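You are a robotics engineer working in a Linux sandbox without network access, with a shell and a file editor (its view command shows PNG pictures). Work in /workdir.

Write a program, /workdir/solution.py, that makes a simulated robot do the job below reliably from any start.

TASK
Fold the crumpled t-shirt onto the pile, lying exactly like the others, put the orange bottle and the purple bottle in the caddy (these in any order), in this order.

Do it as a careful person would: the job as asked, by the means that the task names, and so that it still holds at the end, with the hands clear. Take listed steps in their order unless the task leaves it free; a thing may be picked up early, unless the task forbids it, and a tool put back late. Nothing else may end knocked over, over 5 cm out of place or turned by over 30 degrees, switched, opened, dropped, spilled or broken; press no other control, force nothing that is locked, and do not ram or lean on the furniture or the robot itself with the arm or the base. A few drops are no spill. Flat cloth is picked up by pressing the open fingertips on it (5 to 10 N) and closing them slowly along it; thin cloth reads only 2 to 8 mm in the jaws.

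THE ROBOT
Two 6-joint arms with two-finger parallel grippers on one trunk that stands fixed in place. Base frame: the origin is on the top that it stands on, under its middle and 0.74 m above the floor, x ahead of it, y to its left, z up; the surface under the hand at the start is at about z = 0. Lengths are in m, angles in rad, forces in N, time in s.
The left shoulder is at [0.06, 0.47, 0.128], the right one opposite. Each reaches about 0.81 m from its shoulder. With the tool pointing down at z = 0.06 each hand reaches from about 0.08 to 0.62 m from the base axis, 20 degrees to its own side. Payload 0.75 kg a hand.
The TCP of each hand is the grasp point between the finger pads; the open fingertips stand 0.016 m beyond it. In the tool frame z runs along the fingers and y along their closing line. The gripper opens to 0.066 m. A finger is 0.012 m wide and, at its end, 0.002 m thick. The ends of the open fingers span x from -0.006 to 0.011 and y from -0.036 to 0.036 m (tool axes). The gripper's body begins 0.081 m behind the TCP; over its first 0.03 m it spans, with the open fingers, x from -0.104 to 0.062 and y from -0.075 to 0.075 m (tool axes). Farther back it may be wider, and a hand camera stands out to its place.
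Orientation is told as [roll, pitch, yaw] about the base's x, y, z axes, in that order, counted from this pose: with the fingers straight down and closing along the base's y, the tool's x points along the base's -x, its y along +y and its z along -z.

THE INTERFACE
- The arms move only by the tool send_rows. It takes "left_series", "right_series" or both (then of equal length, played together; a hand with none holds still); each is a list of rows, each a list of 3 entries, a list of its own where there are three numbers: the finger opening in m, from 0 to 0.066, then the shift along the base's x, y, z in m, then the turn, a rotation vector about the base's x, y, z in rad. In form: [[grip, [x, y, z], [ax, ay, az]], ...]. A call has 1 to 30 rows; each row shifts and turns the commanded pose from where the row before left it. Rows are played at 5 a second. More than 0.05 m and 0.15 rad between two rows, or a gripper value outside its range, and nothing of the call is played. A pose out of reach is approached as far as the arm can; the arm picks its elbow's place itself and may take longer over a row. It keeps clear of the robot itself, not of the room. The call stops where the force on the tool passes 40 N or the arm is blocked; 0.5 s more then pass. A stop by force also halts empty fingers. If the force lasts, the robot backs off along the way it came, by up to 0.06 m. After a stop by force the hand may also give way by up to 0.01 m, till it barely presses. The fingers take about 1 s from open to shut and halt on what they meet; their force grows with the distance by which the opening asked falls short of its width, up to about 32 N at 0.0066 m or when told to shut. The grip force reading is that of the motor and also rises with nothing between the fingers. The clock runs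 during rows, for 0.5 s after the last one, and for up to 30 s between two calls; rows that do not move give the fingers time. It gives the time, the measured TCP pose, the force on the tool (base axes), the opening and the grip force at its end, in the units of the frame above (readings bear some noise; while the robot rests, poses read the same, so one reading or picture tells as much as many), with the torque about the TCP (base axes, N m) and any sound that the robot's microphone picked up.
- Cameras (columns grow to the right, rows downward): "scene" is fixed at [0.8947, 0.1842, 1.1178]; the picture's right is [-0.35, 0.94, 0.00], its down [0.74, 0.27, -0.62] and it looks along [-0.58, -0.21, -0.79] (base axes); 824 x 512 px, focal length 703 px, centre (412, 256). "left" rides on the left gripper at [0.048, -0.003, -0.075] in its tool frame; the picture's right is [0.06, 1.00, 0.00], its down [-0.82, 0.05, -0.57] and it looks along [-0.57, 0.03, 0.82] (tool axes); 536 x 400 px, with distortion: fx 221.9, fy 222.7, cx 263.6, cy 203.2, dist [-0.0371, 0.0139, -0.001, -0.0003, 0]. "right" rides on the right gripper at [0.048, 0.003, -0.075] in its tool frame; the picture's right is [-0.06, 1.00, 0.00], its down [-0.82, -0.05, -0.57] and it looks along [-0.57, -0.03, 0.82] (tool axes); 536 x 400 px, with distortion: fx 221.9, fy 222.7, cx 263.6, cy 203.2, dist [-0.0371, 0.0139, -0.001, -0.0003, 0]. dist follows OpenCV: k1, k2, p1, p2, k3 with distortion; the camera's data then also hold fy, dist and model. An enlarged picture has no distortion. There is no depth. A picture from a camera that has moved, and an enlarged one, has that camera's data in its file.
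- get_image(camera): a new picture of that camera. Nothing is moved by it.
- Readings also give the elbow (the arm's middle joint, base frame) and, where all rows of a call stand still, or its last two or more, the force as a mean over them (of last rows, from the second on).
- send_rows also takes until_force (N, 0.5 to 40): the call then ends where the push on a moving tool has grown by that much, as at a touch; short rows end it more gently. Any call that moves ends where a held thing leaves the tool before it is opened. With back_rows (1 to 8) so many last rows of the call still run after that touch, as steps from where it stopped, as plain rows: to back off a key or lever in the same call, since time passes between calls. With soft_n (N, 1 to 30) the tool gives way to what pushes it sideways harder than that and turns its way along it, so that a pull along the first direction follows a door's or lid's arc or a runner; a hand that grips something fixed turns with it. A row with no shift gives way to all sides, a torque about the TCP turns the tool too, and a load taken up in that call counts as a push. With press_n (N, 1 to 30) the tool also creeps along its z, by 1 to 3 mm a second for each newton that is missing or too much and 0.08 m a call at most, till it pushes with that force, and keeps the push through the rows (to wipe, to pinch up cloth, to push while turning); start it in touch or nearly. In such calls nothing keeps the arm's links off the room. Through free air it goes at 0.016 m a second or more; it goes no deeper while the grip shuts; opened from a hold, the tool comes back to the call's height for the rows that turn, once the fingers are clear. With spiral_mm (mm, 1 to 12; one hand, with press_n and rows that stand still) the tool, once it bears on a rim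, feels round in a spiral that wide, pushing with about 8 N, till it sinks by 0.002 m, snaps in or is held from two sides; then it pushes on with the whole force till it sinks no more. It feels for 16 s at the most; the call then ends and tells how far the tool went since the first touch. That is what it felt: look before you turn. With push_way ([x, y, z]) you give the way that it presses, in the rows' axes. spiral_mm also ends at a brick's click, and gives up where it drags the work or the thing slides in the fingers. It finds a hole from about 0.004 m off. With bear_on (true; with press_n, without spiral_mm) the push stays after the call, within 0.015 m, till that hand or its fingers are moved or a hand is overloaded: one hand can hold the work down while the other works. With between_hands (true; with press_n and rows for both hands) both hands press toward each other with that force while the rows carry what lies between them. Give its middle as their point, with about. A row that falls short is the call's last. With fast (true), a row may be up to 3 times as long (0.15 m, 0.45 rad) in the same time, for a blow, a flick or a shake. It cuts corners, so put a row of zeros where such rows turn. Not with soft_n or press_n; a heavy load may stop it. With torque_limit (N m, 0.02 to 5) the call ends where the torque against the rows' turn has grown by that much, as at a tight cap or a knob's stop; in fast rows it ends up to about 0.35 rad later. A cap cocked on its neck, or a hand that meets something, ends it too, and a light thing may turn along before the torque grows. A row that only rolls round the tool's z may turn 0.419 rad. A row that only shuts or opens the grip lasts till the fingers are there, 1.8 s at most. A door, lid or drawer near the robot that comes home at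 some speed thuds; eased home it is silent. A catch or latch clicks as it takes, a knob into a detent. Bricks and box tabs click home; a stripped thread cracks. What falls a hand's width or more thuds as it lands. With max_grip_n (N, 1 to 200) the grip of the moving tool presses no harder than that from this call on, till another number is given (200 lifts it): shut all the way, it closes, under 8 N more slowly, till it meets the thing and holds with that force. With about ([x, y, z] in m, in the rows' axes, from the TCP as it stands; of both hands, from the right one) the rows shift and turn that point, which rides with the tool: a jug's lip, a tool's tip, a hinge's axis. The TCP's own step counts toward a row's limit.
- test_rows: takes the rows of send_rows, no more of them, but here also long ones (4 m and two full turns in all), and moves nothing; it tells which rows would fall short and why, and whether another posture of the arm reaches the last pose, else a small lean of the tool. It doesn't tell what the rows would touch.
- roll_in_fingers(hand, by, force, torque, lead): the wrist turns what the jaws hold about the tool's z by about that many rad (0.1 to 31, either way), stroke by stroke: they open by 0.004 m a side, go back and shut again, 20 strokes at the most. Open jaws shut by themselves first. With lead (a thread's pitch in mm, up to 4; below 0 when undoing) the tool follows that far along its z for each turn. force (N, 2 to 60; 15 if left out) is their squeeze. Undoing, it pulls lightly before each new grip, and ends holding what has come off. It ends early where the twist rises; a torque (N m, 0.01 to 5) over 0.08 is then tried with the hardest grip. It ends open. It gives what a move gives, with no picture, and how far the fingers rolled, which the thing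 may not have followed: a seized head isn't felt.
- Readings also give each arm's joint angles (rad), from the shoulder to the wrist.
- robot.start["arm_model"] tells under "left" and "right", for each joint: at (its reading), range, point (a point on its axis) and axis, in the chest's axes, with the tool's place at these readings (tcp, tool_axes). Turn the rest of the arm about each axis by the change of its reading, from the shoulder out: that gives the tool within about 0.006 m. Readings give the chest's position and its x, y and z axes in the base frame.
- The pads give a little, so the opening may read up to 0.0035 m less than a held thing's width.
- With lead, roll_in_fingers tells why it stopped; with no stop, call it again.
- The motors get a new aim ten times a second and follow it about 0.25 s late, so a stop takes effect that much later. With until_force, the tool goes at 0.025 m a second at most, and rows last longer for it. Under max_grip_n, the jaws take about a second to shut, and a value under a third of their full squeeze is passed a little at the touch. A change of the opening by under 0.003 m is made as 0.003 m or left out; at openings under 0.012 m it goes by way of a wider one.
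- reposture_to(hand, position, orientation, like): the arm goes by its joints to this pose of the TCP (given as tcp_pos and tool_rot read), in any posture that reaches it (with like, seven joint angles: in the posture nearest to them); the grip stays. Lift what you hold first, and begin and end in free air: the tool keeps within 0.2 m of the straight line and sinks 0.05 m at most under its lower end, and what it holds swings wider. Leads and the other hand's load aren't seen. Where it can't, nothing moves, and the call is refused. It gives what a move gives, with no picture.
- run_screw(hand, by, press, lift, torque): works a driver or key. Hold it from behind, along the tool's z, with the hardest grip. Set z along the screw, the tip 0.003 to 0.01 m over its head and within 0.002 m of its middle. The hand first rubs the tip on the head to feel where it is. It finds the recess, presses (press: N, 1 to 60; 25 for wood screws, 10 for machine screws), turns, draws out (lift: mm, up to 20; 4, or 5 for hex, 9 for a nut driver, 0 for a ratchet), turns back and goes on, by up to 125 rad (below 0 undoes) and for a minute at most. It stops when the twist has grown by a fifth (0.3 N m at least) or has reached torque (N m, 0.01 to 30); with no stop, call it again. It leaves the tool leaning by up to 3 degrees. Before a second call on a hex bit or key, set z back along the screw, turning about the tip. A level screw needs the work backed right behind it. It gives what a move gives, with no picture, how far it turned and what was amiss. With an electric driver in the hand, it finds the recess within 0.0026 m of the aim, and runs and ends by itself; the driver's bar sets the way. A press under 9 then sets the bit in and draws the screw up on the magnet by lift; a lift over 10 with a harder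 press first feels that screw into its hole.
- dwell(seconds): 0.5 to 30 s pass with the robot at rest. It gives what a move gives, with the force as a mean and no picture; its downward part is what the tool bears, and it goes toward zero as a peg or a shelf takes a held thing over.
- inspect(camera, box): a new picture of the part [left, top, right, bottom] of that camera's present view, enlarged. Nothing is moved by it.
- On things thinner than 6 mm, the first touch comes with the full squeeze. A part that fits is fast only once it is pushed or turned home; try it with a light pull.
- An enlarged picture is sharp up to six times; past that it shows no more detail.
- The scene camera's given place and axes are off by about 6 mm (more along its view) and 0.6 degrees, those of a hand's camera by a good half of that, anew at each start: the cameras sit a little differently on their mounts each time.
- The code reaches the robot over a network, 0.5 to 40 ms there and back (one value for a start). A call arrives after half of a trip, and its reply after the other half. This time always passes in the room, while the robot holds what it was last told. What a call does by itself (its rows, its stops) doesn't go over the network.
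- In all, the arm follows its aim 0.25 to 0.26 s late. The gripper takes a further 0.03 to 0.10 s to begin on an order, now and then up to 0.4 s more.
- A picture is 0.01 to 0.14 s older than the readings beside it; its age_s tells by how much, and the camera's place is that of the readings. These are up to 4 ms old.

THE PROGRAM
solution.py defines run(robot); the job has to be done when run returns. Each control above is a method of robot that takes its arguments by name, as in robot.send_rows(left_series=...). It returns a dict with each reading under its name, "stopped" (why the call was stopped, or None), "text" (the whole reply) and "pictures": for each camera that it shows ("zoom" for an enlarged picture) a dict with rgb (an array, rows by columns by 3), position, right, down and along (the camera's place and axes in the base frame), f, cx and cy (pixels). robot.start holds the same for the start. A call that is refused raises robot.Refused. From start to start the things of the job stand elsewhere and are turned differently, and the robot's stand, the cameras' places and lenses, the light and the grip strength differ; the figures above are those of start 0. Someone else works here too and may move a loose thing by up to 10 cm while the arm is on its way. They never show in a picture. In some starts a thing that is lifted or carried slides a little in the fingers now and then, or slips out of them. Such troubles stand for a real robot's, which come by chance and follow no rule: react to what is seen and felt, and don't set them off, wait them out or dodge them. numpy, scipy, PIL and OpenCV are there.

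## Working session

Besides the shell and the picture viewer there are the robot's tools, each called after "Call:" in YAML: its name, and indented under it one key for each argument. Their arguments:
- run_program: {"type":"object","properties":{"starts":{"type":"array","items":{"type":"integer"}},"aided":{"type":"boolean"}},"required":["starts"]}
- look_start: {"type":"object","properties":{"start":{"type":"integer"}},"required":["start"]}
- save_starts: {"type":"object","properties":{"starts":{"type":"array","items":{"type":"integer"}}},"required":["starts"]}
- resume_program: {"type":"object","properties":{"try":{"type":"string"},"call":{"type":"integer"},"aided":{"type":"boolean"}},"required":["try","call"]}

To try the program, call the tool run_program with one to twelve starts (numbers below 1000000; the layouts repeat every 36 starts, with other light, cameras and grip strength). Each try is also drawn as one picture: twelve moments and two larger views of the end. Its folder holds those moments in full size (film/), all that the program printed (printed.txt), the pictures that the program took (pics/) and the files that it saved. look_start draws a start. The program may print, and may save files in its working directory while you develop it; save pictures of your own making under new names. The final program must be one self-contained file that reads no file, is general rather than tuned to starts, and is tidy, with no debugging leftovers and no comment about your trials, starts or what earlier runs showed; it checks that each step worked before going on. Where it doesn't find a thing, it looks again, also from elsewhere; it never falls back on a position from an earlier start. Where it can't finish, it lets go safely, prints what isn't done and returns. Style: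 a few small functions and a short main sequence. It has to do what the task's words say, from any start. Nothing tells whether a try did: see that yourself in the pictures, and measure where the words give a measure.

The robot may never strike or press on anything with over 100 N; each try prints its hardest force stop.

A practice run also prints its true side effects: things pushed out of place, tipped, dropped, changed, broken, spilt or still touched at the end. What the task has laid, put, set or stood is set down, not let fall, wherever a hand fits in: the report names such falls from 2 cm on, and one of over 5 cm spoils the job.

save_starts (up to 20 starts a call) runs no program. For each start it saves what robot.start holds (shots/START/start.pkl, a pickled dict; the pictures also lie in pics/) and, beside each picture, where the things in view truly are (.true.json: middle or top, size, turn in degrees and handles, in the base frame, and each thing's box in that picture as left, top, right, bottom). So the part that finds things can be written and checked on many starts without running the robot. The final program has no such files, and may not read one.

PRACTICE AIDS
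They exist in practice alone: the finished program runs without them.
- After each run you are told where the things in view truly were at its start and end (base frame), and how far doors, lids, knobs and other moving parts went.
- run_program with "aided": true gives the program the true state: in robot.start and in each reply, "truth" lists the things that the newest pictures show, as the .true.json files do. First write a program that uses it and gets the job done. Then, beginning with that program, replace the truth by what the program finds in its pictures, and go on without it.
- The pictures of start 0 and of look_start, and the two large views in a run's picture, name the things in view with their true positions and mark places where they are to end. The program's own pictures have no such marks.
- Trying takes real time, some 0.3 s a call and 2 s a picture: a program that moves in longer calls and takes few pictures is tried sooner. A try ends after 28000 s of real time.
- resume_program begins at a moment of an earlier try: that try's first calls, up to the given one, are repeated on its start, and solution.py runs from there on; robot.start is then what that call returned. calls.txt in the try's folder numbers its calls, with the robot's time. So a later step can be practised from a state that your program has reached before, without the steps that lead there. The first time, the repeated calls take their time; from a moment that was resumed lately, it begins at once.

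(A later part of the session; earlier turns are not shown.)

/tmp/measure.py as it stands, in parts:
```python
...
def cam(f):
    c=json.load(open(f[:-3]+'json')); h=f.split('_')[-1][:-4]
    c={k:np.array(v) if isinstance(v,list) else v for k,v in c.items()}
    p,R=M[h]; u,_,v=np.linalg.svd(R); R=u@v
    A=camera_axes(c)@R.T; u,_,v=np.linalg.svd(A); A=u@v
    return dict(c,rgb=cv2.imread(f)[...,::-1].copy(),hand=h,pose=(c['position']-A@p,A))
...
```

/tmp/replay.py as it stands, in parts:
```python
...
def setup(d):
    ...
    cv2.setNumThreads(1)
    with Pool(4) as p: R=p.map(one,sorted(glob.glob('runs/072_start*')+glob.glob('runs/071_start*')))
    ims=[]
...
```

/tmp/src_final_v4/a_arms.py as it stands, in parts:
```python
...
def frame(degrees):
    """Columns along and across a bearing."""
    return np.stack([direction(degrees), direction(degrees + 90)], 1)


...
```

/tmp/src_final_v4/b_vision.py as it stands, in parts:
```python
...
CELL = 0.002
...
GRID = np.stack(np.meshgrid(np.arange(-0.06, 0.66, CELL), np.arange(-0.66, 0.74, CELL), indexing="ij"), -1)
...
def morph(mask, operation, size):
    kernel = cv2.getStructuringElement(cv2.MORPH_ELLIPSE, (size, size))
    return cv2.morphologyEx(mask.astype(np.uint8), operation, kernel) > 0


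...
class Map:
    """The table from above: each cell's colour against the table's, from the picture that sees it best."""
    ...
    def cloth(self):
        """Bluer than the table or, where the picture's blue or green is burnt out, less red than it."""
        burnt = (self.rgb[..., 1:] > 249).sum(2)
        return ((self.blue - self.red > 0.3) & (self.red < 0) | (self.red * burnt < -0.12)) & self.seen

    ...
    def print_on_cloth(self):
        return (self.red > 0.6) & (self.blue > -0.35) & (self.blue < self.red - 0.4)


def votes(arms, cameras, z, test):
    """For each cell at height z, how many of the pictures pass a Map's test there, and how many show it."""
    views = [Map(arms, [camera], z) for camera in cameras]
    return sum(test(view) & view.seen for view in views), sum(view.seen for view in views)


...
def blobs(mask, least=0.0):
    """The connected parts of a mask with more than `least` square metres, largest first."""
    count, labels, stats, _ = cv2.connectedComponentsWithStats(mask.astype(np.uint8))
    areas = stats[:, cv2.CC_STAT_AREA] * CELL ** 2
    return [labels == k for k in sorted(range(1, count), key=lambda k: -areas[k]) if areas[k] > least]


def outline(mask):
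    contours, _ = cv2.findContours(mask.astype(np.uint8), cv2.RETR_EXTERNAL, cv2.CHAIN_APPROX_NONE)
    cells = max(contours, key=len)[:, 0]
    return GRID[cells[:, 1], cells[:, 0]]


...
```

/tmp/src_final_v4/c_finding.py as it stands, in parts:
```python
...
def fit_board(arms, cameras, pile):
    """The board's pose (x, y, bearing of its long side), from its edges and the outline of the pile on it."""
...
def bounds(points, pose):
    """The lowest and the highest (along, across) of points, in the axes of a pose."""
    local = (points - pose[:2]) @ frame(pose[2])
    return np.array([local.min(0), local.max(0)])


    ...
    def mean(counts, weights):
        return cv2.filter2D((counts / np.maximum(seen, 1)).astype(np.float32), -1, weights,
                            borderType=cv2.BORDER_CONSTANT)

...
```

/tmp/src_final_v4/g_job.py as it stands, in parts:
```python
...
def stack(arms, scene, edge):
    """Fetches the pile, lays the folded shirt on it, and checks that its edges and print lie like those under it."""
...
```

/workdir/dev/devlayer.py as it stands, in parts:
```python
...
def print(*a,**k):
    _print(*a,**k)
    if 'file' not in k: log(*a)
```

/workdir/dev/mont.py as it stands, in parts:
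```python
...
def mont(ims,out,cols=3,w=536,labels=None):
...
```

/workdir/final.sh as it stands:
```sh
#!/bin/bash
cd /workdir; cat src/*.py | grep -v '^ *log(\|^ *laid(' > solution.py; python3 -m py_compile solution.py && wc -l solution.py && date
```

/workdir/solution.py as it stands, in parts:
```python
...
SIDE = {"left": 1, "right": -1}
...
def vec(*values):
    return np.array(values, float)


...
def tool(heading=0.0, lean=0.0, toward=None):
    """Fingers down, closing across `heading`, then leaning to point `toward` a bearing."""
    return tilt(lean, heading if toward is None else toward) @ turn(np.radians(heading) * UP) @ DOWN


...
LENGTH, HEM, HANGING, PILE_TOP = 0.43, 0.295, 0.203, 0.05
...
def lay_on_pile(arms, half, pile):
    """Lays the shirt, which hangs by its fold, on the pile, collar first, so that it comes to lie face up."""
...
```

```bash
cd /workdir && cat > /tmp/measure2.py <<'E'
exec(open('/tmp/replay.py').read().split('def one(d):\n    a,P')[0])
def height(a,cs):
    """height at which the print of both views coincides"""
    best=[]
    for z in np.arange(0.03,0.11,0.003):
        V=[Map(a,[c],z) for c in cs]; both=V[0].seen&V[1].seen
        m=[v.print_on_cloth()&morph(v.cloth(),cv2.MORPH_DILATE,41) for v in V]
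        both=morph(both,cv2.MORPH_ERODE,3); m=[k&both for k in m]
        best.append(((m[0]&m[1]).sum()/max((m[0]|m[1]).sum(),1),z))
    return max(best)[1]
def one(d):
    a,P,_=setup(d)
    L=[f for f in P if f.endswith('left.png')]; n=[int(f.split('/')[-1][:3]) for f in L]
    k=[i for i in range(1,len(n)) if n[i]-n[i-1]>=19 and n[i]>150][-1]
    out=[];ims=[]
    for fs in (L[k-2:k],L[k:k+2],L[-2:]):
        cs=[cam(f) for f in fs]; top=height(a,cs); z=top-0.005
        blue,seen=votes(a,cs,0.05,lambda v:v.cloth()|v.print_on_cloth())
        pile=max((outline(b) for b in blobs((blue>0)&(blue==seen),0.015)),key=lambda p:p.mean(0)[1])
        pose=fit_board(a,cs,pile)
        blue,seen=votes(a,cs,z,lambda v:v.cloth()|v.print_on_cloth())
        b=min(blobs(morph((blue>0)&(blue==seen),cv2.MORPH_CLOSE,5),0.015),key=lambda b:np.hypot(*GRID[b].mean(0)-pose[:2]))
        out.append((bounds(outline(b),pose),top))
        v=Map(a,cs,z); g=np.stack(np.meshgrid(np.arange(-.17,.17,.001),np.arange(-.15,.15,.001),indexing='ij'),-1)
        w=g@frame(pose[2]).T+pose[:2]
        im=cv2.remap(v.rgb[...,::-1].copy(),((w[...,1]-GRID[0,0,1])/CELL).astype('f'),((w[...,0]-GRID[0,0,0])/CELL).astype('f'),cv2.INTER_LINEAR)
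        lo,hi=out[0][0]; px=lambda p:(int((p[1]+.15)*1000),int((p[0]+.17)*1000))
        cv2.rectangle(im,px(lo),px(hi),(0,255,255),1); cv2.rectangle(im,px(lo-.015),px(hi+.015),(0,0,255),1); ims.append(im)
    return d[-3:],out,ims
if __name__=='__main__':
    cv2.setNumThreads(1)
    with Pool(4) as p: R=p.map(one,sorted(glob.glob(f'runs/{sys.argv[1]}_start*')))
    ims=[];labs=[]
    for s,o,im in R:
        m=o[0][0]
        print(s,'model',np.round((m[1]-m[0])*1000),f'z{o[0][1]*1e3:.0f}',*[f'| z{z*1e3:.0f} size {np.round((b[1]-b[0]-m[1]+m[0])*1000)} edges {np.round((b-m).ravel()*1000)}' for b,z in o[1:]])
        ims+=im[1:]; labs+=[s+' laid',s+' end']
    mont(ims,'view/m.png',6,300,labs)
E
OMP_NUM_THREADS=1 timeout 200 python3 /tmp/measure2.py 072
```

```text
360 model [225. 187.] z42 | z63 size [28. 23.] edges [-11. -16.  16.   7.] | z63 size [25. 22.] edges [-12. -18.  13.   4.]
362 model [225. 185.] z45 | z75 size [20.  7.] edges [-14.  -3.   6.   5.] | z78 size [16.  7.] edges [-15.  -6.   2.   1.]
368 model [225. 186.] z48 | z75 size [18. 10.] edges [-9. -2.  9.  8.] | z75 size [20. 12.] edges [-9. -4. 11.  8.]
371 model [225. 186.] z42 | z72 size [19. 11.] edges [-2. -3. 17.  7.] | z72 size [18. 13.] edges [-13.  -8.   5.   6.]
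373 model [224. 186.] z42 | z66 size [30. 22.] edges [-1. -8. 29. 14.] | z66 size [36. 23.] edges [ -3. -10.  33.  13.]
376 model [223. 185.] z48 | z72 size [20. 10.] edges [-11.  -4.   8.   6.] | z78 size [14. 10.] edges [-8. -6.  6.  4.]
378 model [224. 186.] z42 | z75 size [21. -0.] edges [-8.  1. 12.  0.] | z75 size [14. -0.] edges [-15.  -3.  -1.  -3.]
383 model [224. 185.] z42 | z66 size [20. 14.] edges [-2. -3. 19. 11.] | z69 size [17. 13.] edges [-10.  -6.   6.   8.]
385 model [225. 185.] z42 | z69 size [27. 29.] edges [-13.  -9.  14.  20.] | z69 size [25. 34.] edges [-20. -11.   5.  23.]
389 model [225. 185.] z42 | z69 size [24. 16.] edges [-14. -11.  10.   5.] | z69 size [25. 18.] edges [-15. -12.  11.   6.]
390 model [224. 185.] z42 | z72 size [25.  2.] edges [-11.   3.  14.   5.] | z75 size [22.  5.] edges [-10.   1.  13.   6.]
391 model [227. 186.] z42 | z75 size [19. 10.] edges [-14.  -4.   5.   6.] | z75 size [23. 10.] edges [-12.  -3.  10.   8.]
```

```bash
cd /workdir && f=$(grep -l "def lay_on_pile" src/*.py) && python3 - "$f" <<'E'
import sys
p=sys.argv[1]; s=open(p).read()
old="""frame(pile[2]) @ vec(along, side * half), PILE_TOP + up),"""
new="""frame(pile[2]) @ vec(along - LAG[hand], side * half), PILE_TOP + up),"""
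assert s.count(old)==1
s=s.replace(old,new)
old='''PAUSE = dict.fromkeys(SIDE, ())
'''
new='''# How far each hand stays behind on that way, so that the fold comes to lie square.
LAG = {"left": 0.0, "right": 0.005}
PAUSE = dict.fromkeys(SIDE, ())
'''
assert s.count(old)==1
open(p,'w').write(s.replace(old,new))
E
./final.sh; diff /tmp/final_v5.py solution.py; python3 -m py_compile solution.py && awk 'length>120' solution.py | wc -l; grep -c "LAG" solution.py; cp solution.py /tmp/final_v5.py; python3 -c "
exec(open('solution.py').read())
class A:
    aim={h:tool() for h in SIDE}
    def move(s,*a,**k): print([ {h:np.round(v[0],3).tolist() for h,v in x.items() if v and v[0] is not None} for x in a][-1])
    def width(s,h): return 0.005
lay_on_pile(A(),0.07,vec(0.33,0.25,0))"
```

```text
1188 solution.py
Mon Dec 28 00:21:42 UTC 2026
850a851,852
> # How far each hand stays behind on that way, so that the fold comes to lie square.
> LAG = {"left": 0.0, "right": 0.005}
1082c1084
<         return {hand: (at(pile[:2] + frame(pile[2]) @ vec(along, side * half), PILE_TOP + up),
---
>         return {hand: (at(pile[:2] + frame(pile[2]) @ vec(along - LAG[hand], side * half), PILE_TOP + up),
0
2
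{}
{'left': [0.408, 0.32, 0.077], 'right': [0.403, 0.18, 0.077]}
{}
{'left': [0.458, 0.32, 0.091], 'right': [0.453, 0.18, 0.091]}
{'left': [0.468, 0.32, 0.188], 'right': [0.463, 0.18, 0.188]}
```

Call:
run_program:
  starts: [421,409,396,399,402,406,412,418,426,429]

```text
start 421: the program ran to its end; ended at 375 s after 241 calls; force stops 0; side effects: none; picture: runs/073_start421/film.png
truly, at the start (base frame, m): painting t-shirt middle [0.14, 0.128, 0.032], its own corners (two of the hem, then the upper outer ends) [[0.212, 0.161, 0.001], [0.147, 0.128, 0.001], [0.058, 0.203, 0.001], [0.219, 0.076, 0.001]], the middle of its top edge [0.053, 0.119, 0.005], 20% lying open; orange bottle middle [0.336, -0.13, 0.044], turned -177.0 degrees; paint caddy top [0.132, -0.25, 0.004], turned 97.0 degrees; purple bottle middle [0.279, -0.255, 0.044], turned 136.0 degrees; caddy middle [0.132, -0.25, 0.02], turned 97.0 degrees
truly, at the end (base frame, m): painting t-shirt middle [0.355, 0.523, 0.061], its own corners (two of the hem, then the upper outer ends) [[0.278, 0.482, 0.055], [0.266, 0.598, 0.06], [0.321, 0.552, 0.058], [0.303, 0.488, 0.059]], the middle of its top edge [0.249, 0.583, 0.051], 30% lying open; orange bottle middle [0.133, -0.276, 0.048], turned -101.0 degrees; paint caddy top [0.132, -0.25, 0.004], turned 97.0 degrees; purple bottle middle [0.127, -0.218, 0.048], turned -148.0 degrees; folded t-shirt middle [0.329, 0.529, 0.039], turned 80.0 degrees; folded t-shirt middle [0.322, 0.537, 0.018], turned 78.0 degrees; shirt board middle [0.324, 0.528, 0.004], turned 79.0 degrees; caddy middle [0.132, -0.25, 0.02], turned 97.0 degrees

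start 409: the program ran to its end; ended at 359 s after 223 calls; force stops 0; side effects: none; picture: runs/073_start409/film.png
truly, at the start (base frame, m): painting t-shirt middle [0.225, 0.161, 0.032], its own corners (two of the hem, then the upper outer ends) [[0.304, 0.16, 0.001], [0.231, 0.157, 0.001], [0.182, 0.263, 0.001], [0.274, 0.08, 0.001]], the middle of its top edge [0.142, 0.189, 0.005], 21% lying open; orange bottle middle [0.432, -0.16, 0.044], turned 146.0 degrees; paint caddy top [0.227, -0.235, 0.004], turned 74.0 degrees; purple bottle middle [0.419, -0.3, 0.044], turned -122.0 degrees; caddy middle [0.227, -0.235, 0.02], turned 74.0 degrees
truly, at the end (base frame, m): painting t-shirt middle [0.37, 0.514, 0.062], its own corners (two of the hem, then the upper outer ends) [[0.299, 0.49, 0.051], [0.308, 0.583, 0.054], [0.316, 0.49, 0.06], [0.348, 0.474, 0.07]], the middle of its top edge [0.251, 0.562, 0.052], 29% lying open; orange bottle middle [0.236, -0.206, 0.048], turned -165.0 degrees; paint caddy top [0.227, -0.235, 0.004], turned 74.0 degrees; purple bottle middle [0.22, -0.26, 0.048], turned -67.0 degrees; folded t-shirt middle [0.356, 0.522, 0.039], turned 74.0 degrees; caddy middle [0.227, -0.235, 0.02], turned 74.0 degrees; folded t-shirt middle [0.349, 0.525, 0.018], turned 72.0 degrees; shirt board middle [0.351, 0.521, 0.004], turned 73.0 degrees

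start 396: the program ran to its end; ended at 369 s after 223 calls; force stops 0; side effects: none; picture: runs/073_start396/film.png
truly, at the start (base frame, m): painting t-shirt middle [0.289, 0.098, 0.032], its own corners (two of the hem, then the upper outer ends) [[0.367, 0.081, 0.001], [0.295, 0.093, 0.001], [0.267, 0.207, 0.001], [0.322, 0.009, 0.001]], the middle of its top edge [0.213, 0.142, 0.005], 21% lying open; orange bottle middle [0.415, -0.183, 0.044], turned 152.0 degrees; paint caddy top [0.241, -0.174, 0.004], turned 84.0 degrees; purple bottle middle [0.416, -0.314, 0.044], turned -143.0 degrees; caddy middle [0.241, -0.174, 0.02], turned 84.0 degrees
truly, at the end (base frame, m): painting t-shirt middle [0.366, 0.558, 0.062], its own corners (two of the hem, then the upper outer ends) [[0.303, 0.524, 0.055], [0.299, 0.643, 0.051], [0.319, 0.567, 0.06], [0.353, 0.531, 0.066]], the middle of its top edge [0.241, 0.558, 0.051], 30% lying open; orange bottle middle [0.245, -0.142, 0.048], turned -144.0 degrees; paint caddy top [0.242, -0.174, 0.004], turned 84.0 degrees; purple bottle middle [0.237, -0.201, 0.048], turned -78.0 degrees; folded t-shirt middle [0.354, 0.559, 0.039], turned 89.0 degrees; caddy middle [0.242, -0.174, 0.02], turned 84.0 degrees; folded t-shirt middle [0.346, 0.56, 0.018], turned 87.0 degrees; shirt board middle [0.349, 0.556, 0.004], turned 88.0 degrees

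start 399: the program ran to its end; ended at 354 s after 224 calls; force stops 0; side effects: none; picture: runs/073_start399/film.png
truly, at the start (base frame, m): painting t-shirt middle [0.359, 0.074, 0.032], its own corners (two of the hem, then the upper outer ends) [[0.438, 0.083, 0.001], [0.366, 0.072, 0.001], [0.304, 0.171, 0.001], [0.418, 0.001, 0.001]], the middle of its top edge [0.273, 0.093, 0.005], 21% lying open; orange bottle middle [0.437, -0.242, 0.044], turned 119.0 degrees; paint caddy top [0.258, -0.292, 0.004], turned 90.0 degrees; purple bottle middle [0.35, -0.348, 0.044], turned 19.0 degrees; caddy middle [0.258, -0.292, 0.02], turned 90.0 degrees
truly, at the end (base frame, m): painting t-shirt middle [0.352, 0.51, 0.061], its own corners (two of the hem, then the upper outer ends) [[0.28, 0.444, 0.053], [0.267, 0.545, 0.051], [0.313, 0.468, 0.063], [0.321, 0.525, 0.065]], the middle of its top edge [0.231, 0.491, 0.051], 30% lying open; orange bottle middle [0.258, -0.32, 0.048], turned -171.0 degrees; paint caddy top [0.258, -0.292, 0.004], turned 90.0 degrees; purple bottle middle [0.258, -0.262, 0.048], turned 119.0 degrees; folded t-shirt middle [0.331, 0.505, 0.039], turned 103.0 degrees; caddy middle [0.258, -0.292, 0.02], turned 90.0 degrees; folded t-shirt middle [0.322, 0.496, 0.018], turned 102.0 degrees; shirt board middle [0.327, 0.501, 0.004], turned 103.0 degrees

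start 402: the program ran to its end; ended at 359 s after 223 calls; force stops 0; side effects: none; picture: runs/073_start402/film.png
truly, at the start (base frame, m): painting t-shirt middle [0.239, 0.181, 0.032], its own corners (two of the hem, then the upper outer ends) [[0.318, 0.181, 0.001], [0.245, 0.177, 0.001], [0.195, 0.283, 0.001], [0.29, 0.101, 0.001]], the middle of its top edge [0.156, 0.208, 0.005], 21% lying open; orange bottle middle [0.361, -0.21, 0.044], turned -163.0 degrees; paint caddy top [0.229, -0.238, 0.004], turned 97.0 degrees; purple bottle middle [0.353, -0.302, 0.044], turned -3.0 degrees; caddy middle [0.229, -0.238, 0.02], turned 97.0 degrees
truly, at the end (base frame, m): painting t-shirt middle [0.402, 0.534, 0.063], its own corners (two of the hem, then the upper outer ends) [[0.33, 0.503, 0.052], [0.351, 0.603, 0.053], [0.332, 0.518, 0.056], [0.369, 0.496, 0.064]], the middle of its top edge [0.277, 0.581, 0.051], 28% lying open; orange bottle middle [0.231, -0.263, 0.048], turned -107.0 degrees; paint caddy top [0.229, -0.238, 0.004], turned 97.0 degrees; purple bottle middle [0.224, -0.206, 0.048], turned 84.0 degrees; caddy middle [0.229, -0.238, 0.02], turned 97.0 degrees; folded t-shirt middle [0.384, 0.537, 0.039], turned 77.0 degrees; folded t-shirt middle [0.377, 0.542, 0.018], turned 75.0 degrees; shirt board middle [0.379, 0.536, 0.004], turned 75.0 degrees

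start 406: the program ran to its end; ended at 377 s after 222 calls; force stops 0; side effects: none; picture: runs/073_start406/film.png
truly, at the start (base frame, m): painting t-shirt middle [0.348, 0.175, 0.032], its own corners (two of the hem, then the upper outer ends) [[0.419, 0.212, 0.001], [0.356, 0.175, 0.001], [0.262, 0.246, 0.001], [0.43, 0.128, 0.001]], the middle of its top edge [0.262, 0.162, 0.005], 21% lying open; orange bottle middle [0.442, -0.206, 0.044], turned 46.0 degrees; paint caddy top [0.269, -0.187, 0.004], turned 123.0 degrees; purple bottle middle [0.426, -0.299, 0.044], turned -87.0 degrees; caddy middle [0.269, -0.187, 0.02], turned 123.0 degrees
truly, at the end (base frame, m): painting t-shirt middle [0.355, 0.523, 0.063], its own corners (two of the hem, then the upper outer ends) [[0.286, 0.473, 0.051], [0.284, 0.575, 0.056], [0.294, 0.505, 0.055], [0.336, 0.46, 0.066]], the middle of its top edge [0.235, 0.504, 0.053], 31% lying open; orange bottle middle [0.249, -0.16, 0.048], turned 128.0 degrees; paint caddy top [0.269, -0.187, 0.004], turned 123.0 degrees; purple bottle middle [0.278, -0.207, 0.048], turned 16.0 degrees; folded t-shirt middle [0.33, 0.516, 0.018], turned 95.0 degrees; caddy middle [0.269, -0.187, 0.02], turned 123.0 degrees; shirt board middle [0.336, 0.519, 0.004], turned 96.0 degrees

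start 412: the program ran to its end; ended at 384 s after 240 calls; force stops 0; side effects: none; picture: runs/073_start412/film.png
truly, at the start (base frame, m): painting t-shirt middle [0.337, 0.104, 0.032], its own corners (two of the hem, then the upper outer ends) [[0.416, 0.097, 0.001], [0.343, 0.1, 0.001], [0.302, 0.21, 0.001], [0.381, 0.02, 0.001]], the middle of its top edge [0.257, 0.139, 0.005], 21% lying open; orange bottle middle [0.409, -0.167, 0.044], turned -56.0 degrees; paint caddy top [0.226, -0.259, 0.004], turned 117.0 degrees; purple bottle middle [0.418, -0.268, 0.044], turned -65.0 degrees; caddy middle [0.226, -0.259, 0.02], turned 117.0 degrees
truly, at the end (base frame, m): painting t-shirt middle [0.344, 0.568, 0.062], its own corners (two of the hem, then the upper outer ends) [[0.278, 0.53, 0.051], [0.279, 0.634, 0.051], [0.302, 0.549, 0.059], [0.264, 0.526, 0.056]], the middle of its top edge [0.225, 0.616, 0.049], 30% lying open; orange bottle middle [0.212, -0.232, 0.048], turned 41.0 degrees; paint caddy top [0.226, -0.259, 0.004], turned 117.0 degrees; purple bottle middle [0.238, -0.284, 0.048], turned 12.0 degrees; caddy middle [0.226, -0.259, 0.02], turned 117.0 degrees; shirt board middle [0.329, 0.569, 0.004], turned 77.0 degrees

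start 418: the program ran to its end; ended at 359 s after 225 calls; force stops 0; side effects: none; picture: runs/073_start418/film.png
truly, at the start (base frame, m): painting t-shirt middle [0.35, 0.122, 0.032], its own corners (two of the hem, then the upper outer ends) [[0.428, 0.105, 0.001], [0.355, 0.117, 0.001], [0.328, 0.231, 0.001], [0.383, 0.033, 0.001]], the middle of its top edge [0.274, 0.166, 0.005], 21% lying open; orange bottle middle [0.408, -0.17, 0.044], turned 96.0 degrees; paint caddy top [0.25, -0.266, 0.004], turned 79.0 degrees; purple bottle middle [0.372, -0.309, 0.044], turned 160.0 degrees; caddy middle [0.25, -0.266, 0.02], turned 79.0 degrees
truly, at the end (base frame, m): painting t-shirt middle [0.353, 0.537, 0.062], its own corners (two of the hem, then the upper outer ends) [[0.286, 0.467, 0.054], [0.266, 0.576, 0.053], [0.307, 0.492, 0.057], [0.302, 0.564, 0.064]], the middle of its top edge [0.23, 0.524, 0.051], 30% lying open; orange bottle middle [0.242, -0.292, 0.048], turned 154.0 degrees; paint caddy top [0.25, -0.266, 0.004], turned 79.0 degrees; purple bottle middle [0.253, -0.238, 0.048], turned -129.0 degrees; caddy middle [0.25, -0.266, 0.02], turned 79.0 degrees; folded t-shirt middle [0.333, 0.534, 0.039], turned 100.0 degrees; folded t-shirt middle [0.323, 0.527, 0.018], turned 98.0 degrees; shirt board middle [0.329, 0.531, 0.004], turned 99.0 degrees

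start 426: the program ran to its end; ended at 379 s after 241 calls; force stops 0; side effects: none; picture: runs/073_start426/film.png
truly, at the start (base frame, m): painting t-shirt middle [0.306, 0.181, 0.032], its own corners (two of the hem, then the upper outer ends) [[0.384, 0.164, 0.001], [0.312, 0.176, 0.001], [0.284, 0.29, 0.001], [0.339, 0.092, 0.001]], the middle of its top edge [0.231, 0.225, 0.005], 21% lying open; orange bottle middle [0.409, -0.128, 0.044], turned 58.0 degrees; paint caddy top [0.222, -0.234, 0.004], turned 56.0 degrees; purple bottle middle [0.363, -0.259, 0.044], turned 73.0 degrees; caddy middle [0.222, -0.234, 0.02], turned 56.0 degrees
truly, at the end (base frame, m): painting t-shirt middle [0.349, 0.534, 0.063], its own corners (two of the hem, then the upper outer ends) [[0.296, 0.484, 0.051], [0.264, 0.562, 0.053], [0.298, 0.498, 0.062], [0.326, 0.532, 0.062]], the middle of its top edge [0.226, 0.525, 0.052], 29% lying open; orange bottle middle [0.238, -0.208, 0.048], turned 96.0 degrees; paint caddy top [0.222, -0.234, 0.004], turned 56.0 degrees; purple bottle middle [0.203, -0.257, 0.048], turned 131.0 degrees; folded t-shirt middle [0.333, 0.53, 0.039], turned 97.0 degrees; caddy middle [0.222, -0.234, 0.02], turned 56.0 degrees; folded t-shirt middle [0.322, 0.525, 0.018], turned 95.0 degrees; shirt board middle [0.328, 0.527, 0.004], turned 96.0 degrees

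start 429: the program ran to its end; ended at 396 s after 253 calls; force stops 0; side effects: none; picture: runs/073_start429/film.png
truly, at the start (base frame, m): painting t-shirt middle [0.276, 0.149, 0.032], its own corners (two of the hem, then the upper outer ends) [[0.35, 0.119, 0.001], [0.28, 0.143, 0.001], [0.273, 0.26, 0.001], [0.293, 0.056, 0.001]], the middle of its top edge [0.209, 0.205, 0.005], 21% lying open; orange bottle middle [0.411, -0.157, 0.044], turned 93.0 degrees; paint caddy top [0.259, -0.178, 0.004], turned 111.0 degrees; purple bottle middle [0.379, -0.256, 0.044], turned 118.0 degrees; caddy middle [0.259, -0.178, 0.02], turned 111.0 degrees
truly, at the end (base frame, m): painting t-shirt middle [0.37, 0.514, 0.06], its own corners (two of the hem, then the upper outer ends) [[0.311, 0.45, 0.051], [0.292, 0.566, 0.051], [0.338, 0.5, 0.053], [0.35, 0.44, 0.067]], the middle of its top edge [0.242, 0.508, 0.051], 31% lying open; orange bottle middle [0.264, -0.199, 0.048], turned -176.0 degrees; paint caddy top [0.259, -0.178, 0.004], turned 111.0 degrees; purple bottle middle [0.246, -0.147, 0.048], turned -112.0 degrees; folded t-shirt middle [0.338, 0.522, 0.039], turned 94.0 degrees; folded t-shirt middle [0.327, 0.519, 0.018], turned 92.0 degrees; shirt board middle [0.333, 0.519, 0.004], turned 93.0 degrees; caddy middle [0.259, -0.178, 0.02], turned 111.0 degrees
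Looking again: the cloth can't be pinched up
Looking again: the cloth is not in the fingers
```

```bash
cd /workdir && cmp solution.py /tmp/final_v5.py && cmp solution.py runs/073_start429/solution.py && echo same && for d in runs/073_start*; do echo "$d: $(cat $d/printed.txt | tr '\n' ';')"; done; OMP_NUM_THREADS=1 timeout 240 python3 /tmp/measure2.py 073
```

```text
same
runs/073_start396: 
runs/073_start399: 
runs/073_start402: 
runs/073_start406: 
runs/073_start409: 
runs/073_start412: 
runs/073_start418: 
runs/073_start421: 
runs/073_start426: 
runs/073_start429: Looking again: the cloth can't be pinched up;Looking again: the cloth is not in the fingers;
396 model [225. 186.] z42 | z72 size [20. 17.] edges [-15.  -3.   5.  14.] | z75 size [16. 17.] edges [-14.  -5.   1.  12.]
399 model [221. 184.] z48 | z75 size [20. 18.] edges [-5. -8. 15. 10.] | z78 size [20. 20.] edges [-12. -12.   8.   8.]
402 model [226. 186.] z42 | z72 size [21.  1.] edges [-9. -1. 13.  1.] | z75 size [19.  0.] edges [-8. -1. 11. -1.]
406 model [223. 184.] z45 | z78 size [11. 18.] edges [-9. -5.  2. 12.] | z78 size [ 9. 22.] edges [-14. -12.  -5.  10.]
409 model [224. 185.] z45 | z72 size [23.  3.] edges [-12.   1.  11.   5.] | z72 size [23.  5.] edges [-11.  -0.  12.   5.]
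412 model [227. 185.] z42 | z69 size [20. 24.] edges [-18. -11.   2.  12.] | z75 size [15. 20.] edges [-13.  -9.   2.  11.]
418 model [225. 185.] z45 | z75 size [18. 10.] edges [-7. -3. 10.  6.] | z72 size [21. 14.] edges [-15.  -6.   6.   7.]
421 model [224. 185.] z39 | z66 size [15. 23.] edges [ -3. -11.  12.  12.] | z63 size [17. 27.] edges [ -4. -12.  13.  15.]
426 model [225. 185.] z42 | z75 size [9. 7.] edges [-13.  -6.  -4.   1.] | z75 size [6. 8.] edges [-14.  -8.  -8.   0.]
429 model [223. 185.] z48 | z72 size [36. 22.] edges [-15. -17.  21.   5.] | z72 size [33. 22.] edges [-19. -20.  14.   2.]
```

View /workdir/view/m.png

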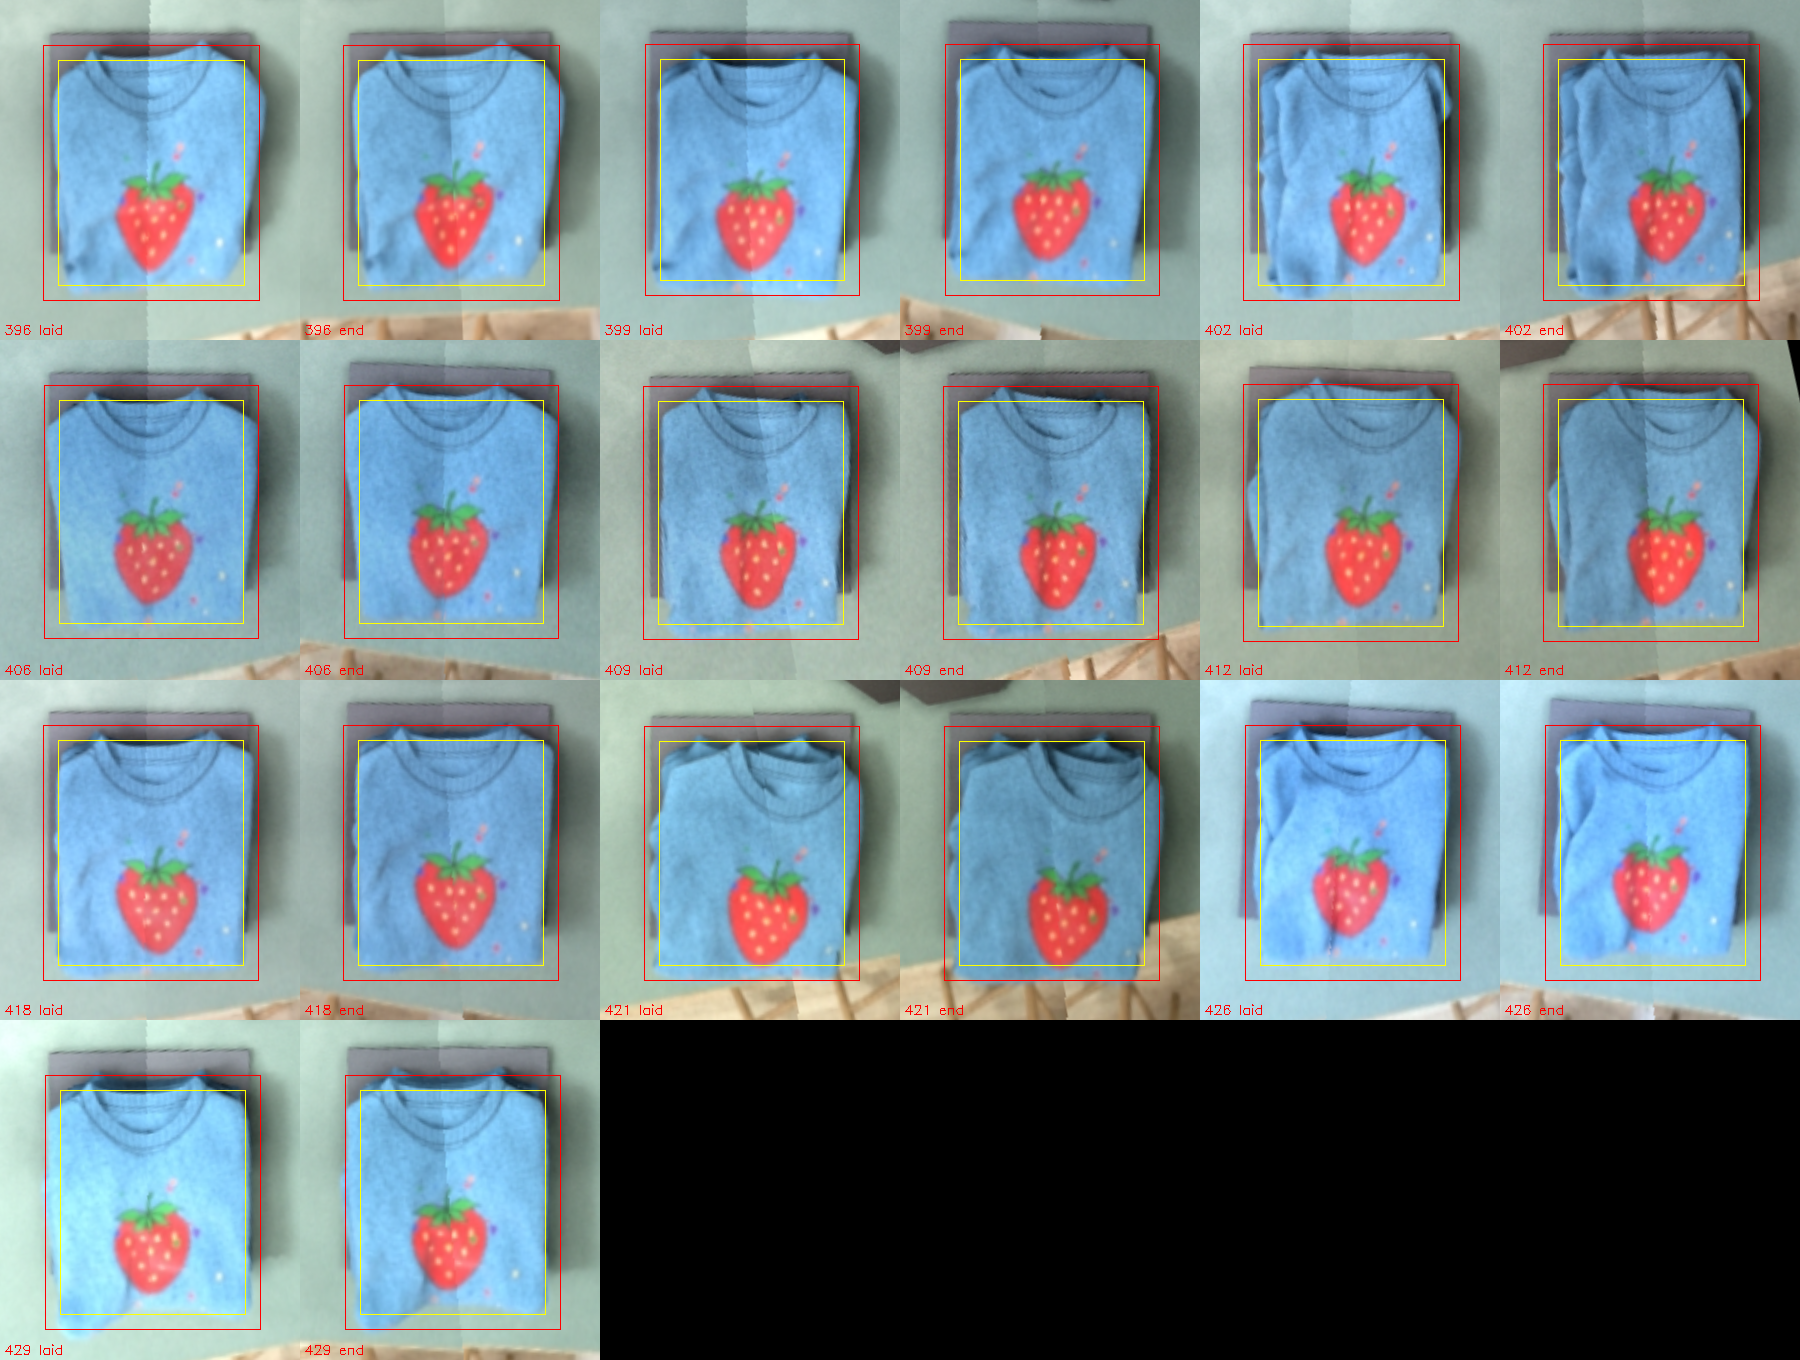

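```bash
cd /workdir && sed -e "s#sorted(glob.glob('runs/072_start\*')+glob.glob('runs/071_start\*'))#['runs/073_start421','runs/073_start429','runs/073_start402']#" -e "s#if any('True' in r for r in rows): print('\\\\n'.join(rows\[1:\]),'\\\\n'); ims+=im\[-5:\]#if True: print('\\\\n'.join(rows[1:]),'\\\\n'); ims+=im[1:]#" /tmp/replay.py > /tmp/replay2.py && tail -8 /tmp/replay2.py && OMP_NUM_THREADS=1 timeout 90 python3 /tmp/replay2.py
```

```text
if __name__=='__main__':
    cv2.setNumThreads(1)
    with Pool(4) as p: R=p.map(one,['runs/073_start421','runs/073_start429','runs/073_start402'])
    ims=[]
    for rows,im,b in R:
        if True: print('\n'.join(rows[1:]),'\n'); ims+=im[1:]
        else: print(rows[-2])
    mont([i for i,_ in ims],'view/m.png',5,360,[l for _,l in ims])
_start421 109 brink 0.460 over True collar [522.  45.] ymax 268 0.14:(-110, 202) 0.3:(-108, 208) 0.35:(-132, 228) 0.41:(-154, 268) 0.45:(-142, 244)
_start421 125 brink 0.460 over True collar [514.  50.] ymax 260 0.14:(-60, 178) 0.3:(-58, 194) 0.35:(-58, 226) 0.41:(-66, 260) 0.45:(-70, 220)
_start421 137 brink 0.460 over True collar [514.  -2.] ymax 216 0.14:(-120, 124) 0.3:(-112, 146) 0.35:(-112, 188) 0.41:(-118, 216) 0.45:(-120, 170)
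_start421 152 brink 0.460 over True collar [504. -12.] ymax 88 0.14:(-114, 60) 0.3:(-106, 80) 0.35:(-106, 84) 0.41:(-108, 88) 0.45:(-110, 88)
_start421 166 brink 0.460 over True collar [746.  -2.] ymax 98 0.14:None 0.3:None 0.35:(-114, 82) 0.41:(-106, 92) 0.45:(-102, 98) 

_start429 88 brink 0.564 over False collar [530.  79.] ymax 320 0.14:(-90, 220) 0.3:(-88, 232) 0.35:(-100, 292) 0.41:(-108, 320) 0.45:(-102, 280)
_start429 105 brink 0.564 over False collar [522.  64.] ymax 314 0.14:(-32, 210) 0.3:(-30, 222) 0.35:(-28, 288) 0.41:(-30, 314) 0.45:(-34, 266)
_start429 117 brink 0.564 over False collar [520.  29.] ymax 278 0.14:(-74, 174) 0.3:(-70, 188) 0.35:(-68, 254) 0.41:(-70, 278) 0.45:(-72, 230)
_start429 133 brink 0.564 over False collar [521.  39.] ymax 280 0.14:(-70, 176) 0.3:(-64, 194) 0.35:(-60, 260) 0.41:(-62, 278) 0.45:(-62, 236)
_start429 149 brink 0.564 over False collar [519.  53.] ymax 148 0.14:(-58, 146) 0.3:(-54, 142) 0.35:(-52, 140) 0.41:(-52, 142) 0.45:(-52, 142)
_start429 166 brink 0.564 over False collar [518.  54.] ymax 144 0.14:(-54, 126) 0.3:(-52, 144) 0.35:(-50, 142) 0.41:(-52, 142) 0.45:(-52, 142)
_start429 179 brink 0.564 over False collar [530.  52.] ymax 150 0.14:None 0.3:(58, 102) 0.35:(-46, 148) 0.41:(-46, 144) 0.45:(-50, 144) 

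_start402 88 brink 0.564 over False collar [526.  48.] ymax 296 0.14:(-112, 200) 0.3:(-114, 208) 0.35:(-146, 266) 0.41:(-140, 296) 0.45:(-132, 256)
_start402 104 brink 0.564 over False collar [519.  37.] ymax 288 0.14:(-60, 186) 0.3:(-60, 198) 0.35:(-58, 264) 0.41:(-60, 288) 0.45:(-60, 240)
_start402 116 brink 0.564 over False collar [516. -24.] ymax 230 0.14:(-116, 132) 0.3:(-118, 142) 0.35:(-118, 204) 0.41:(-122, 230) 0.45:(-124, 184)
_start402 132 brink 0.564 over False collar [508. -10.] ymax 78 0.14:(-100, 70) 0.3:(-104, 76) 0.35:(-104, 78) 0.41:(-108, 74) 0.45:(-110, 74)
_start402 146 brink 0.564 over False collar [521. -12.] ymax 78 0.14:None 0.3:(-96, 72) 0.35:(-100, 76) 0.41:(-108, 76) 0.45:(-110, 74) 
```

View /workdir/view/m.png

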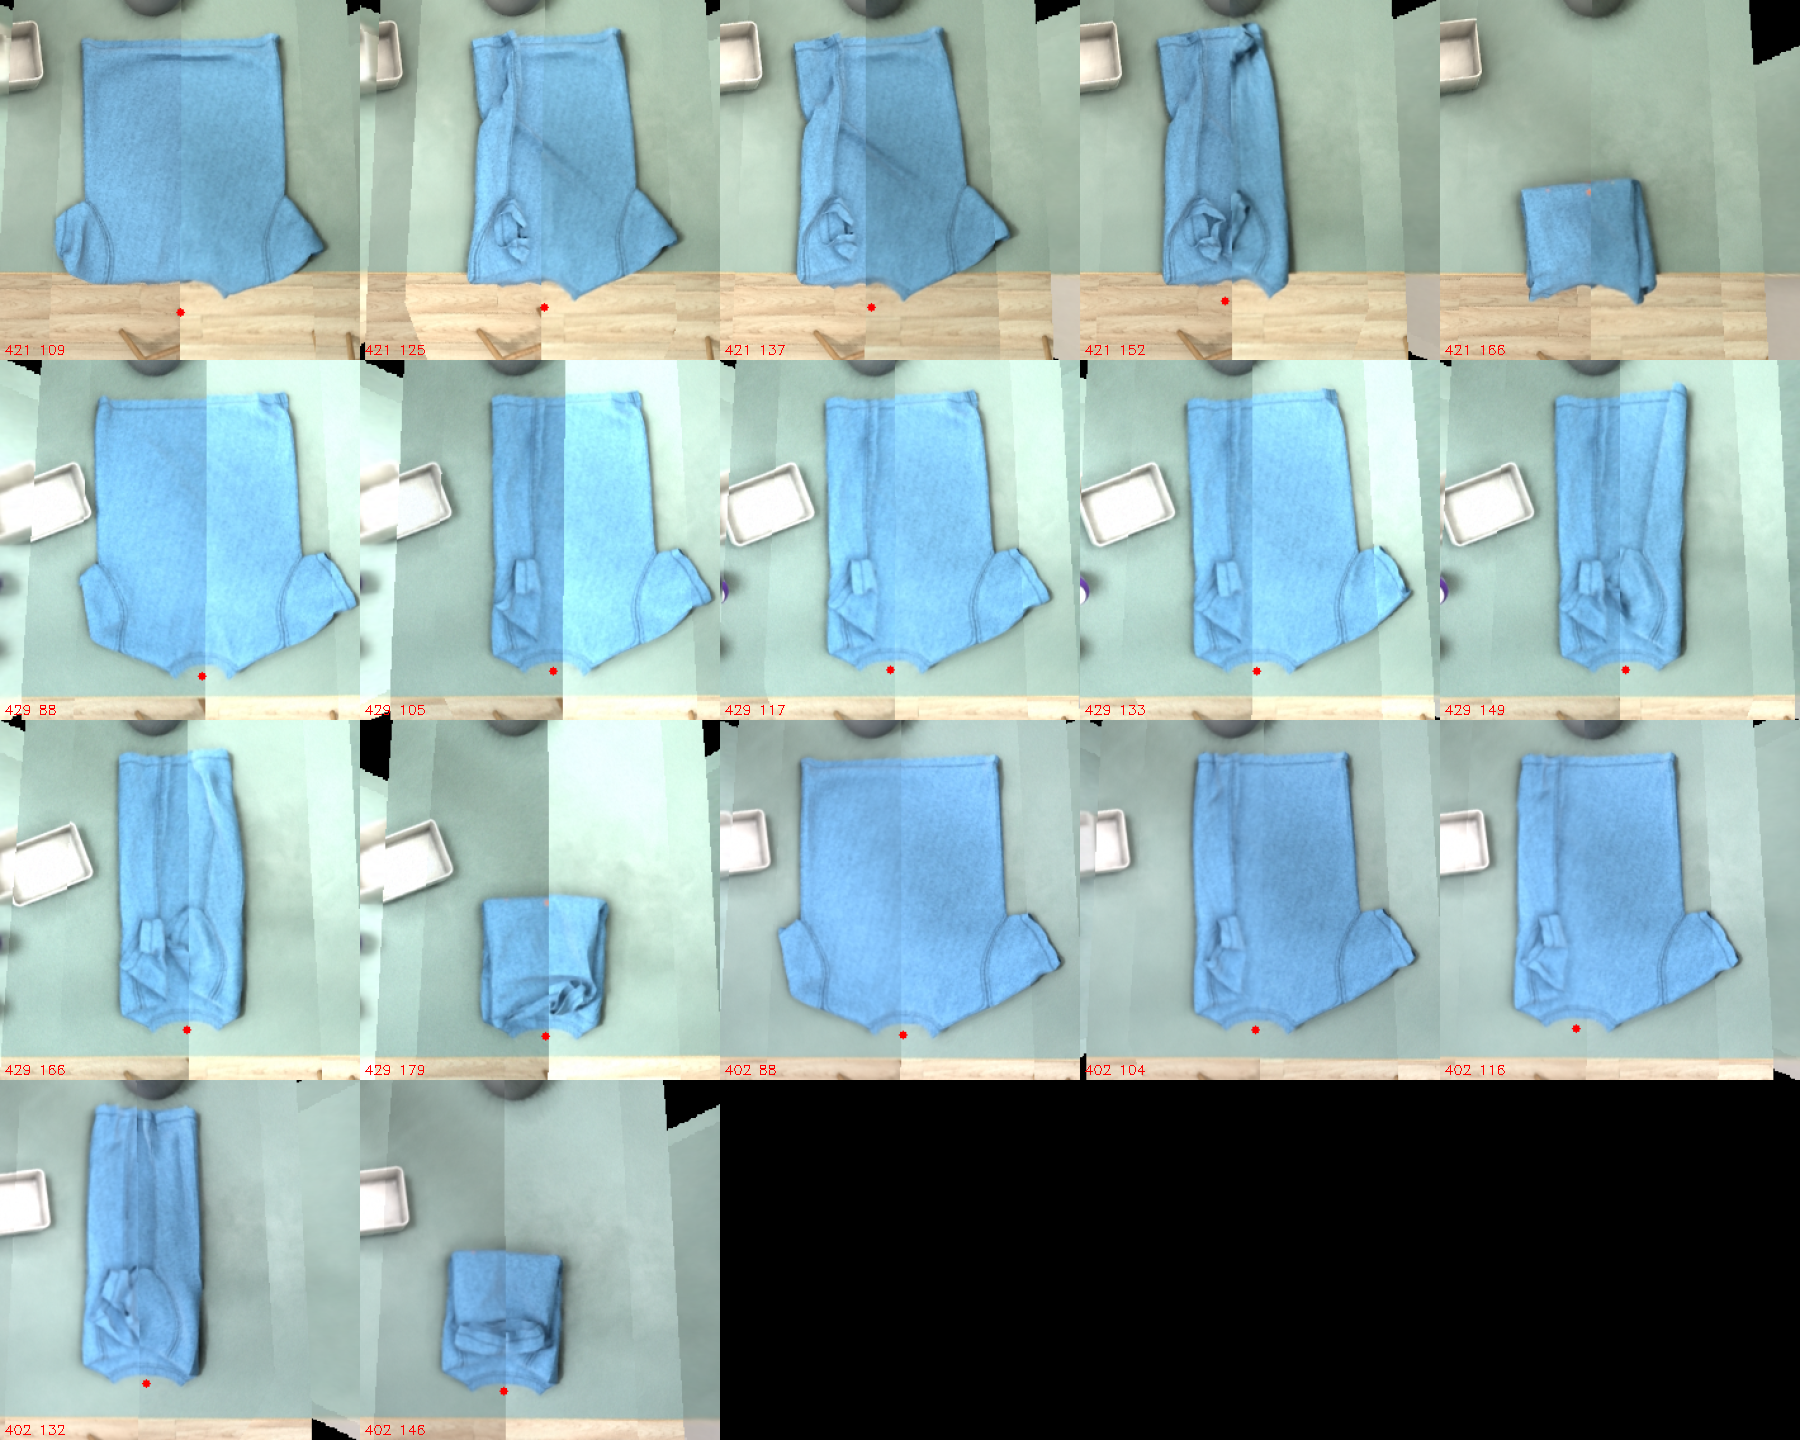

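Call:
run_program:
  starts: [433,440,451]

```text
start 433: the program ran to its end; ended at 387 s after 236 calls; force stops 0; side effects: none; picture: runs/074_start433/film.png
truly, at the start (base frame, m): painting t-shirt middle [0.272, 0.044, 0.032], its own corners (two of the hem, then the upper outer ends) [[0.349, 0.064, 0.001], [0.279, 0.042, 0.001], [0.205, 0.133, 0.001], [0.341, -0.021, 0.001]], the middle of its top edge [0.185, 0.051, 0.005], 20% lying open; orange bottle middle [0.444, -0.199, 0.044], turned 108.0 degrees; paint caddy top [0.286, -0.271, 0.004], turned -86.0 degrees; purple bottle middle [0.389, -0.338, 0.044], turned -79.0 degrees; folded t-shirt middle [0.35, 0.497, 0.039], turned 80.0 degrees; folded t-shirt middle [0.342, 0.503, 0.018], turned 79.0 degrees; caddy middle [0.286, -0.271, 0.02], turned -86.0 degrees; shirt board middle [0.345, 0.495, 0.004], turned 79.0 degrees
truly, at the end (base frame, m): painting t-shirt middle [0.364, 0.493, 0.062], its own corners (two of the hem, then the upper outer ends) [[0.297, 0.448, 0.054], [0.343, 0.601, 0.049], [0.329, 0.491, 0.052], [0.328, 0.434, 0.057]], the middle of its top edge [0.235, 0.523, 0.049], 32% lying open; orange bottle middle [0.288, -0.296, 0.048], turned -180.0 degrees; paint caddy top [0.286, -0.271, 0.004], turned -86.0 degrees; purple bottle middle [0.285, -0.239, 0.048], turned 24.0 degrees; caddy middle [0.286, -0.271, 0.02], turned -86.0 degrees; folded t-shirt middle [0.343, 0.509, 0.018], turned 77.0 degrees; shirt board middle [0.346, 0.502, 0.004], turned 78.0 degrees
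Looking again: the cloth can't be pinched up

start 440: the program ran to its end; ended at 379 s after 223 calls; force stops 0; side effects: none; picture: runs/074_start440/film.png
truly, at the start (base frame, m): painting t-shirt middle [0.351, 0.151, 0.032], its own corners (two of the hem, then the upper outer ends) [[0.428, 0.133, 0.001], [0.356, 0.146, 0.001], [0.331, 0.26, 0.001], [0.382, 0.061, 0.001]], the middle of its top edge [0.276, 0.196, 0.005], 21% lying open; orange bottle middle [0.411, -0.212, 0.044], turned -26.0 degrees; paint caddy top [0.271, -0.223, 0.004], turned 122.0 degrees; purple bottle middle [0.43, -0.342, 0.044], turned -137.0 degrees; caddy middle [0.271, -0.223, 0.02], turned 122.0 degrees
truly, at the end (base frame, m): painting t-shirt middle [0.366, 0.488, 0.062], its own corners (two of the hem, then the upper outer ends) [[0.29, 0.459, 0.051], [0.303, 0.558, 0.051], [0.311, 0.493, 0.059], [0.329, 0.438, 0.061]], the middle of its top edge [0.248, 0.535, 0.051], 31% lying open; orange bottle middle [0.254, -0.198, 0.048], turned 78.0 degrees; paint caddy top [0.271, -0.223, 0.004], turned 122.0 degrees; purple bottle middle [0.284, -0.245, 0.048], turned -35.0 degrees; folded t-shirt middle [0.355, 0.499, 0.039], turned 73.0 degrees; caddy middle [0.271, -0.223, 0.02], turned 122.0 degrees; folded t-shirt middle [0.348, 0.502, 0.018], turned 71.0 degrees; shirt board middle [0.35, 0.498, 0.004], turned 72.0 degrees

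start 451: the program ran to its end; ended at 357 s after 224 calls; force stops 0; side effects: none; picture: runs/074_start451/film.png
truly, at the start (base frame, m): painting t-shirt middle [0.249, 0.207, 0.032], its own corners (two of the hem, then the upper outer ends) [[0.328, 0.196, 0.001], [0.255, 0.203, 0.001], [0.221, 0.315, 0.001], [0.288, 0.121, 0.001]], the middle of its top edge [0.171, 0.246, 0.005], 21% lying open; orange bottle middle [0.404, -0.176, 0.044], turned 72.0 degrees; paint caddy top [0.255, -0.255, 0.004], turned 85.0 degrees; purple bottle middle [0.358, -0.305, 0.044], turned -131.0 degrees; caddy middle [0.255, -0.255, 0.02], turned 85.0 degrees
truly, at the end (base frame, m): painting t-shirt middle [0.408, 0.524, 0.063], its own corners (two of the hem, then the upper outer ends) [[0.33, 0.479, 0.051], [0.359, 0.6, 0.052], [0.369, 0.511, 0.058], [0.379, 0.477, 0.065]], the middle of its top edge [0.287, 0.563, 0.049], 30% lying open; orange bottle middle [0.252, -0.281, 0.048], turned 140.0 degrees; paint caddy top [0.255, -0.255, 0.004], turned 85.0 degrees; purple bottle middle [0.255, -0.225, 0.048], turned -34.0 degrees; caddy middle [0.255, -0.255, 0.02], turned 85.0 degrees; folded t-shirt middle [0.393, 0.531, 0.018], turned 74.0 degrees; shirt board middle [0.395, 0.526, 0.004], turned 75.0 degrees
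```

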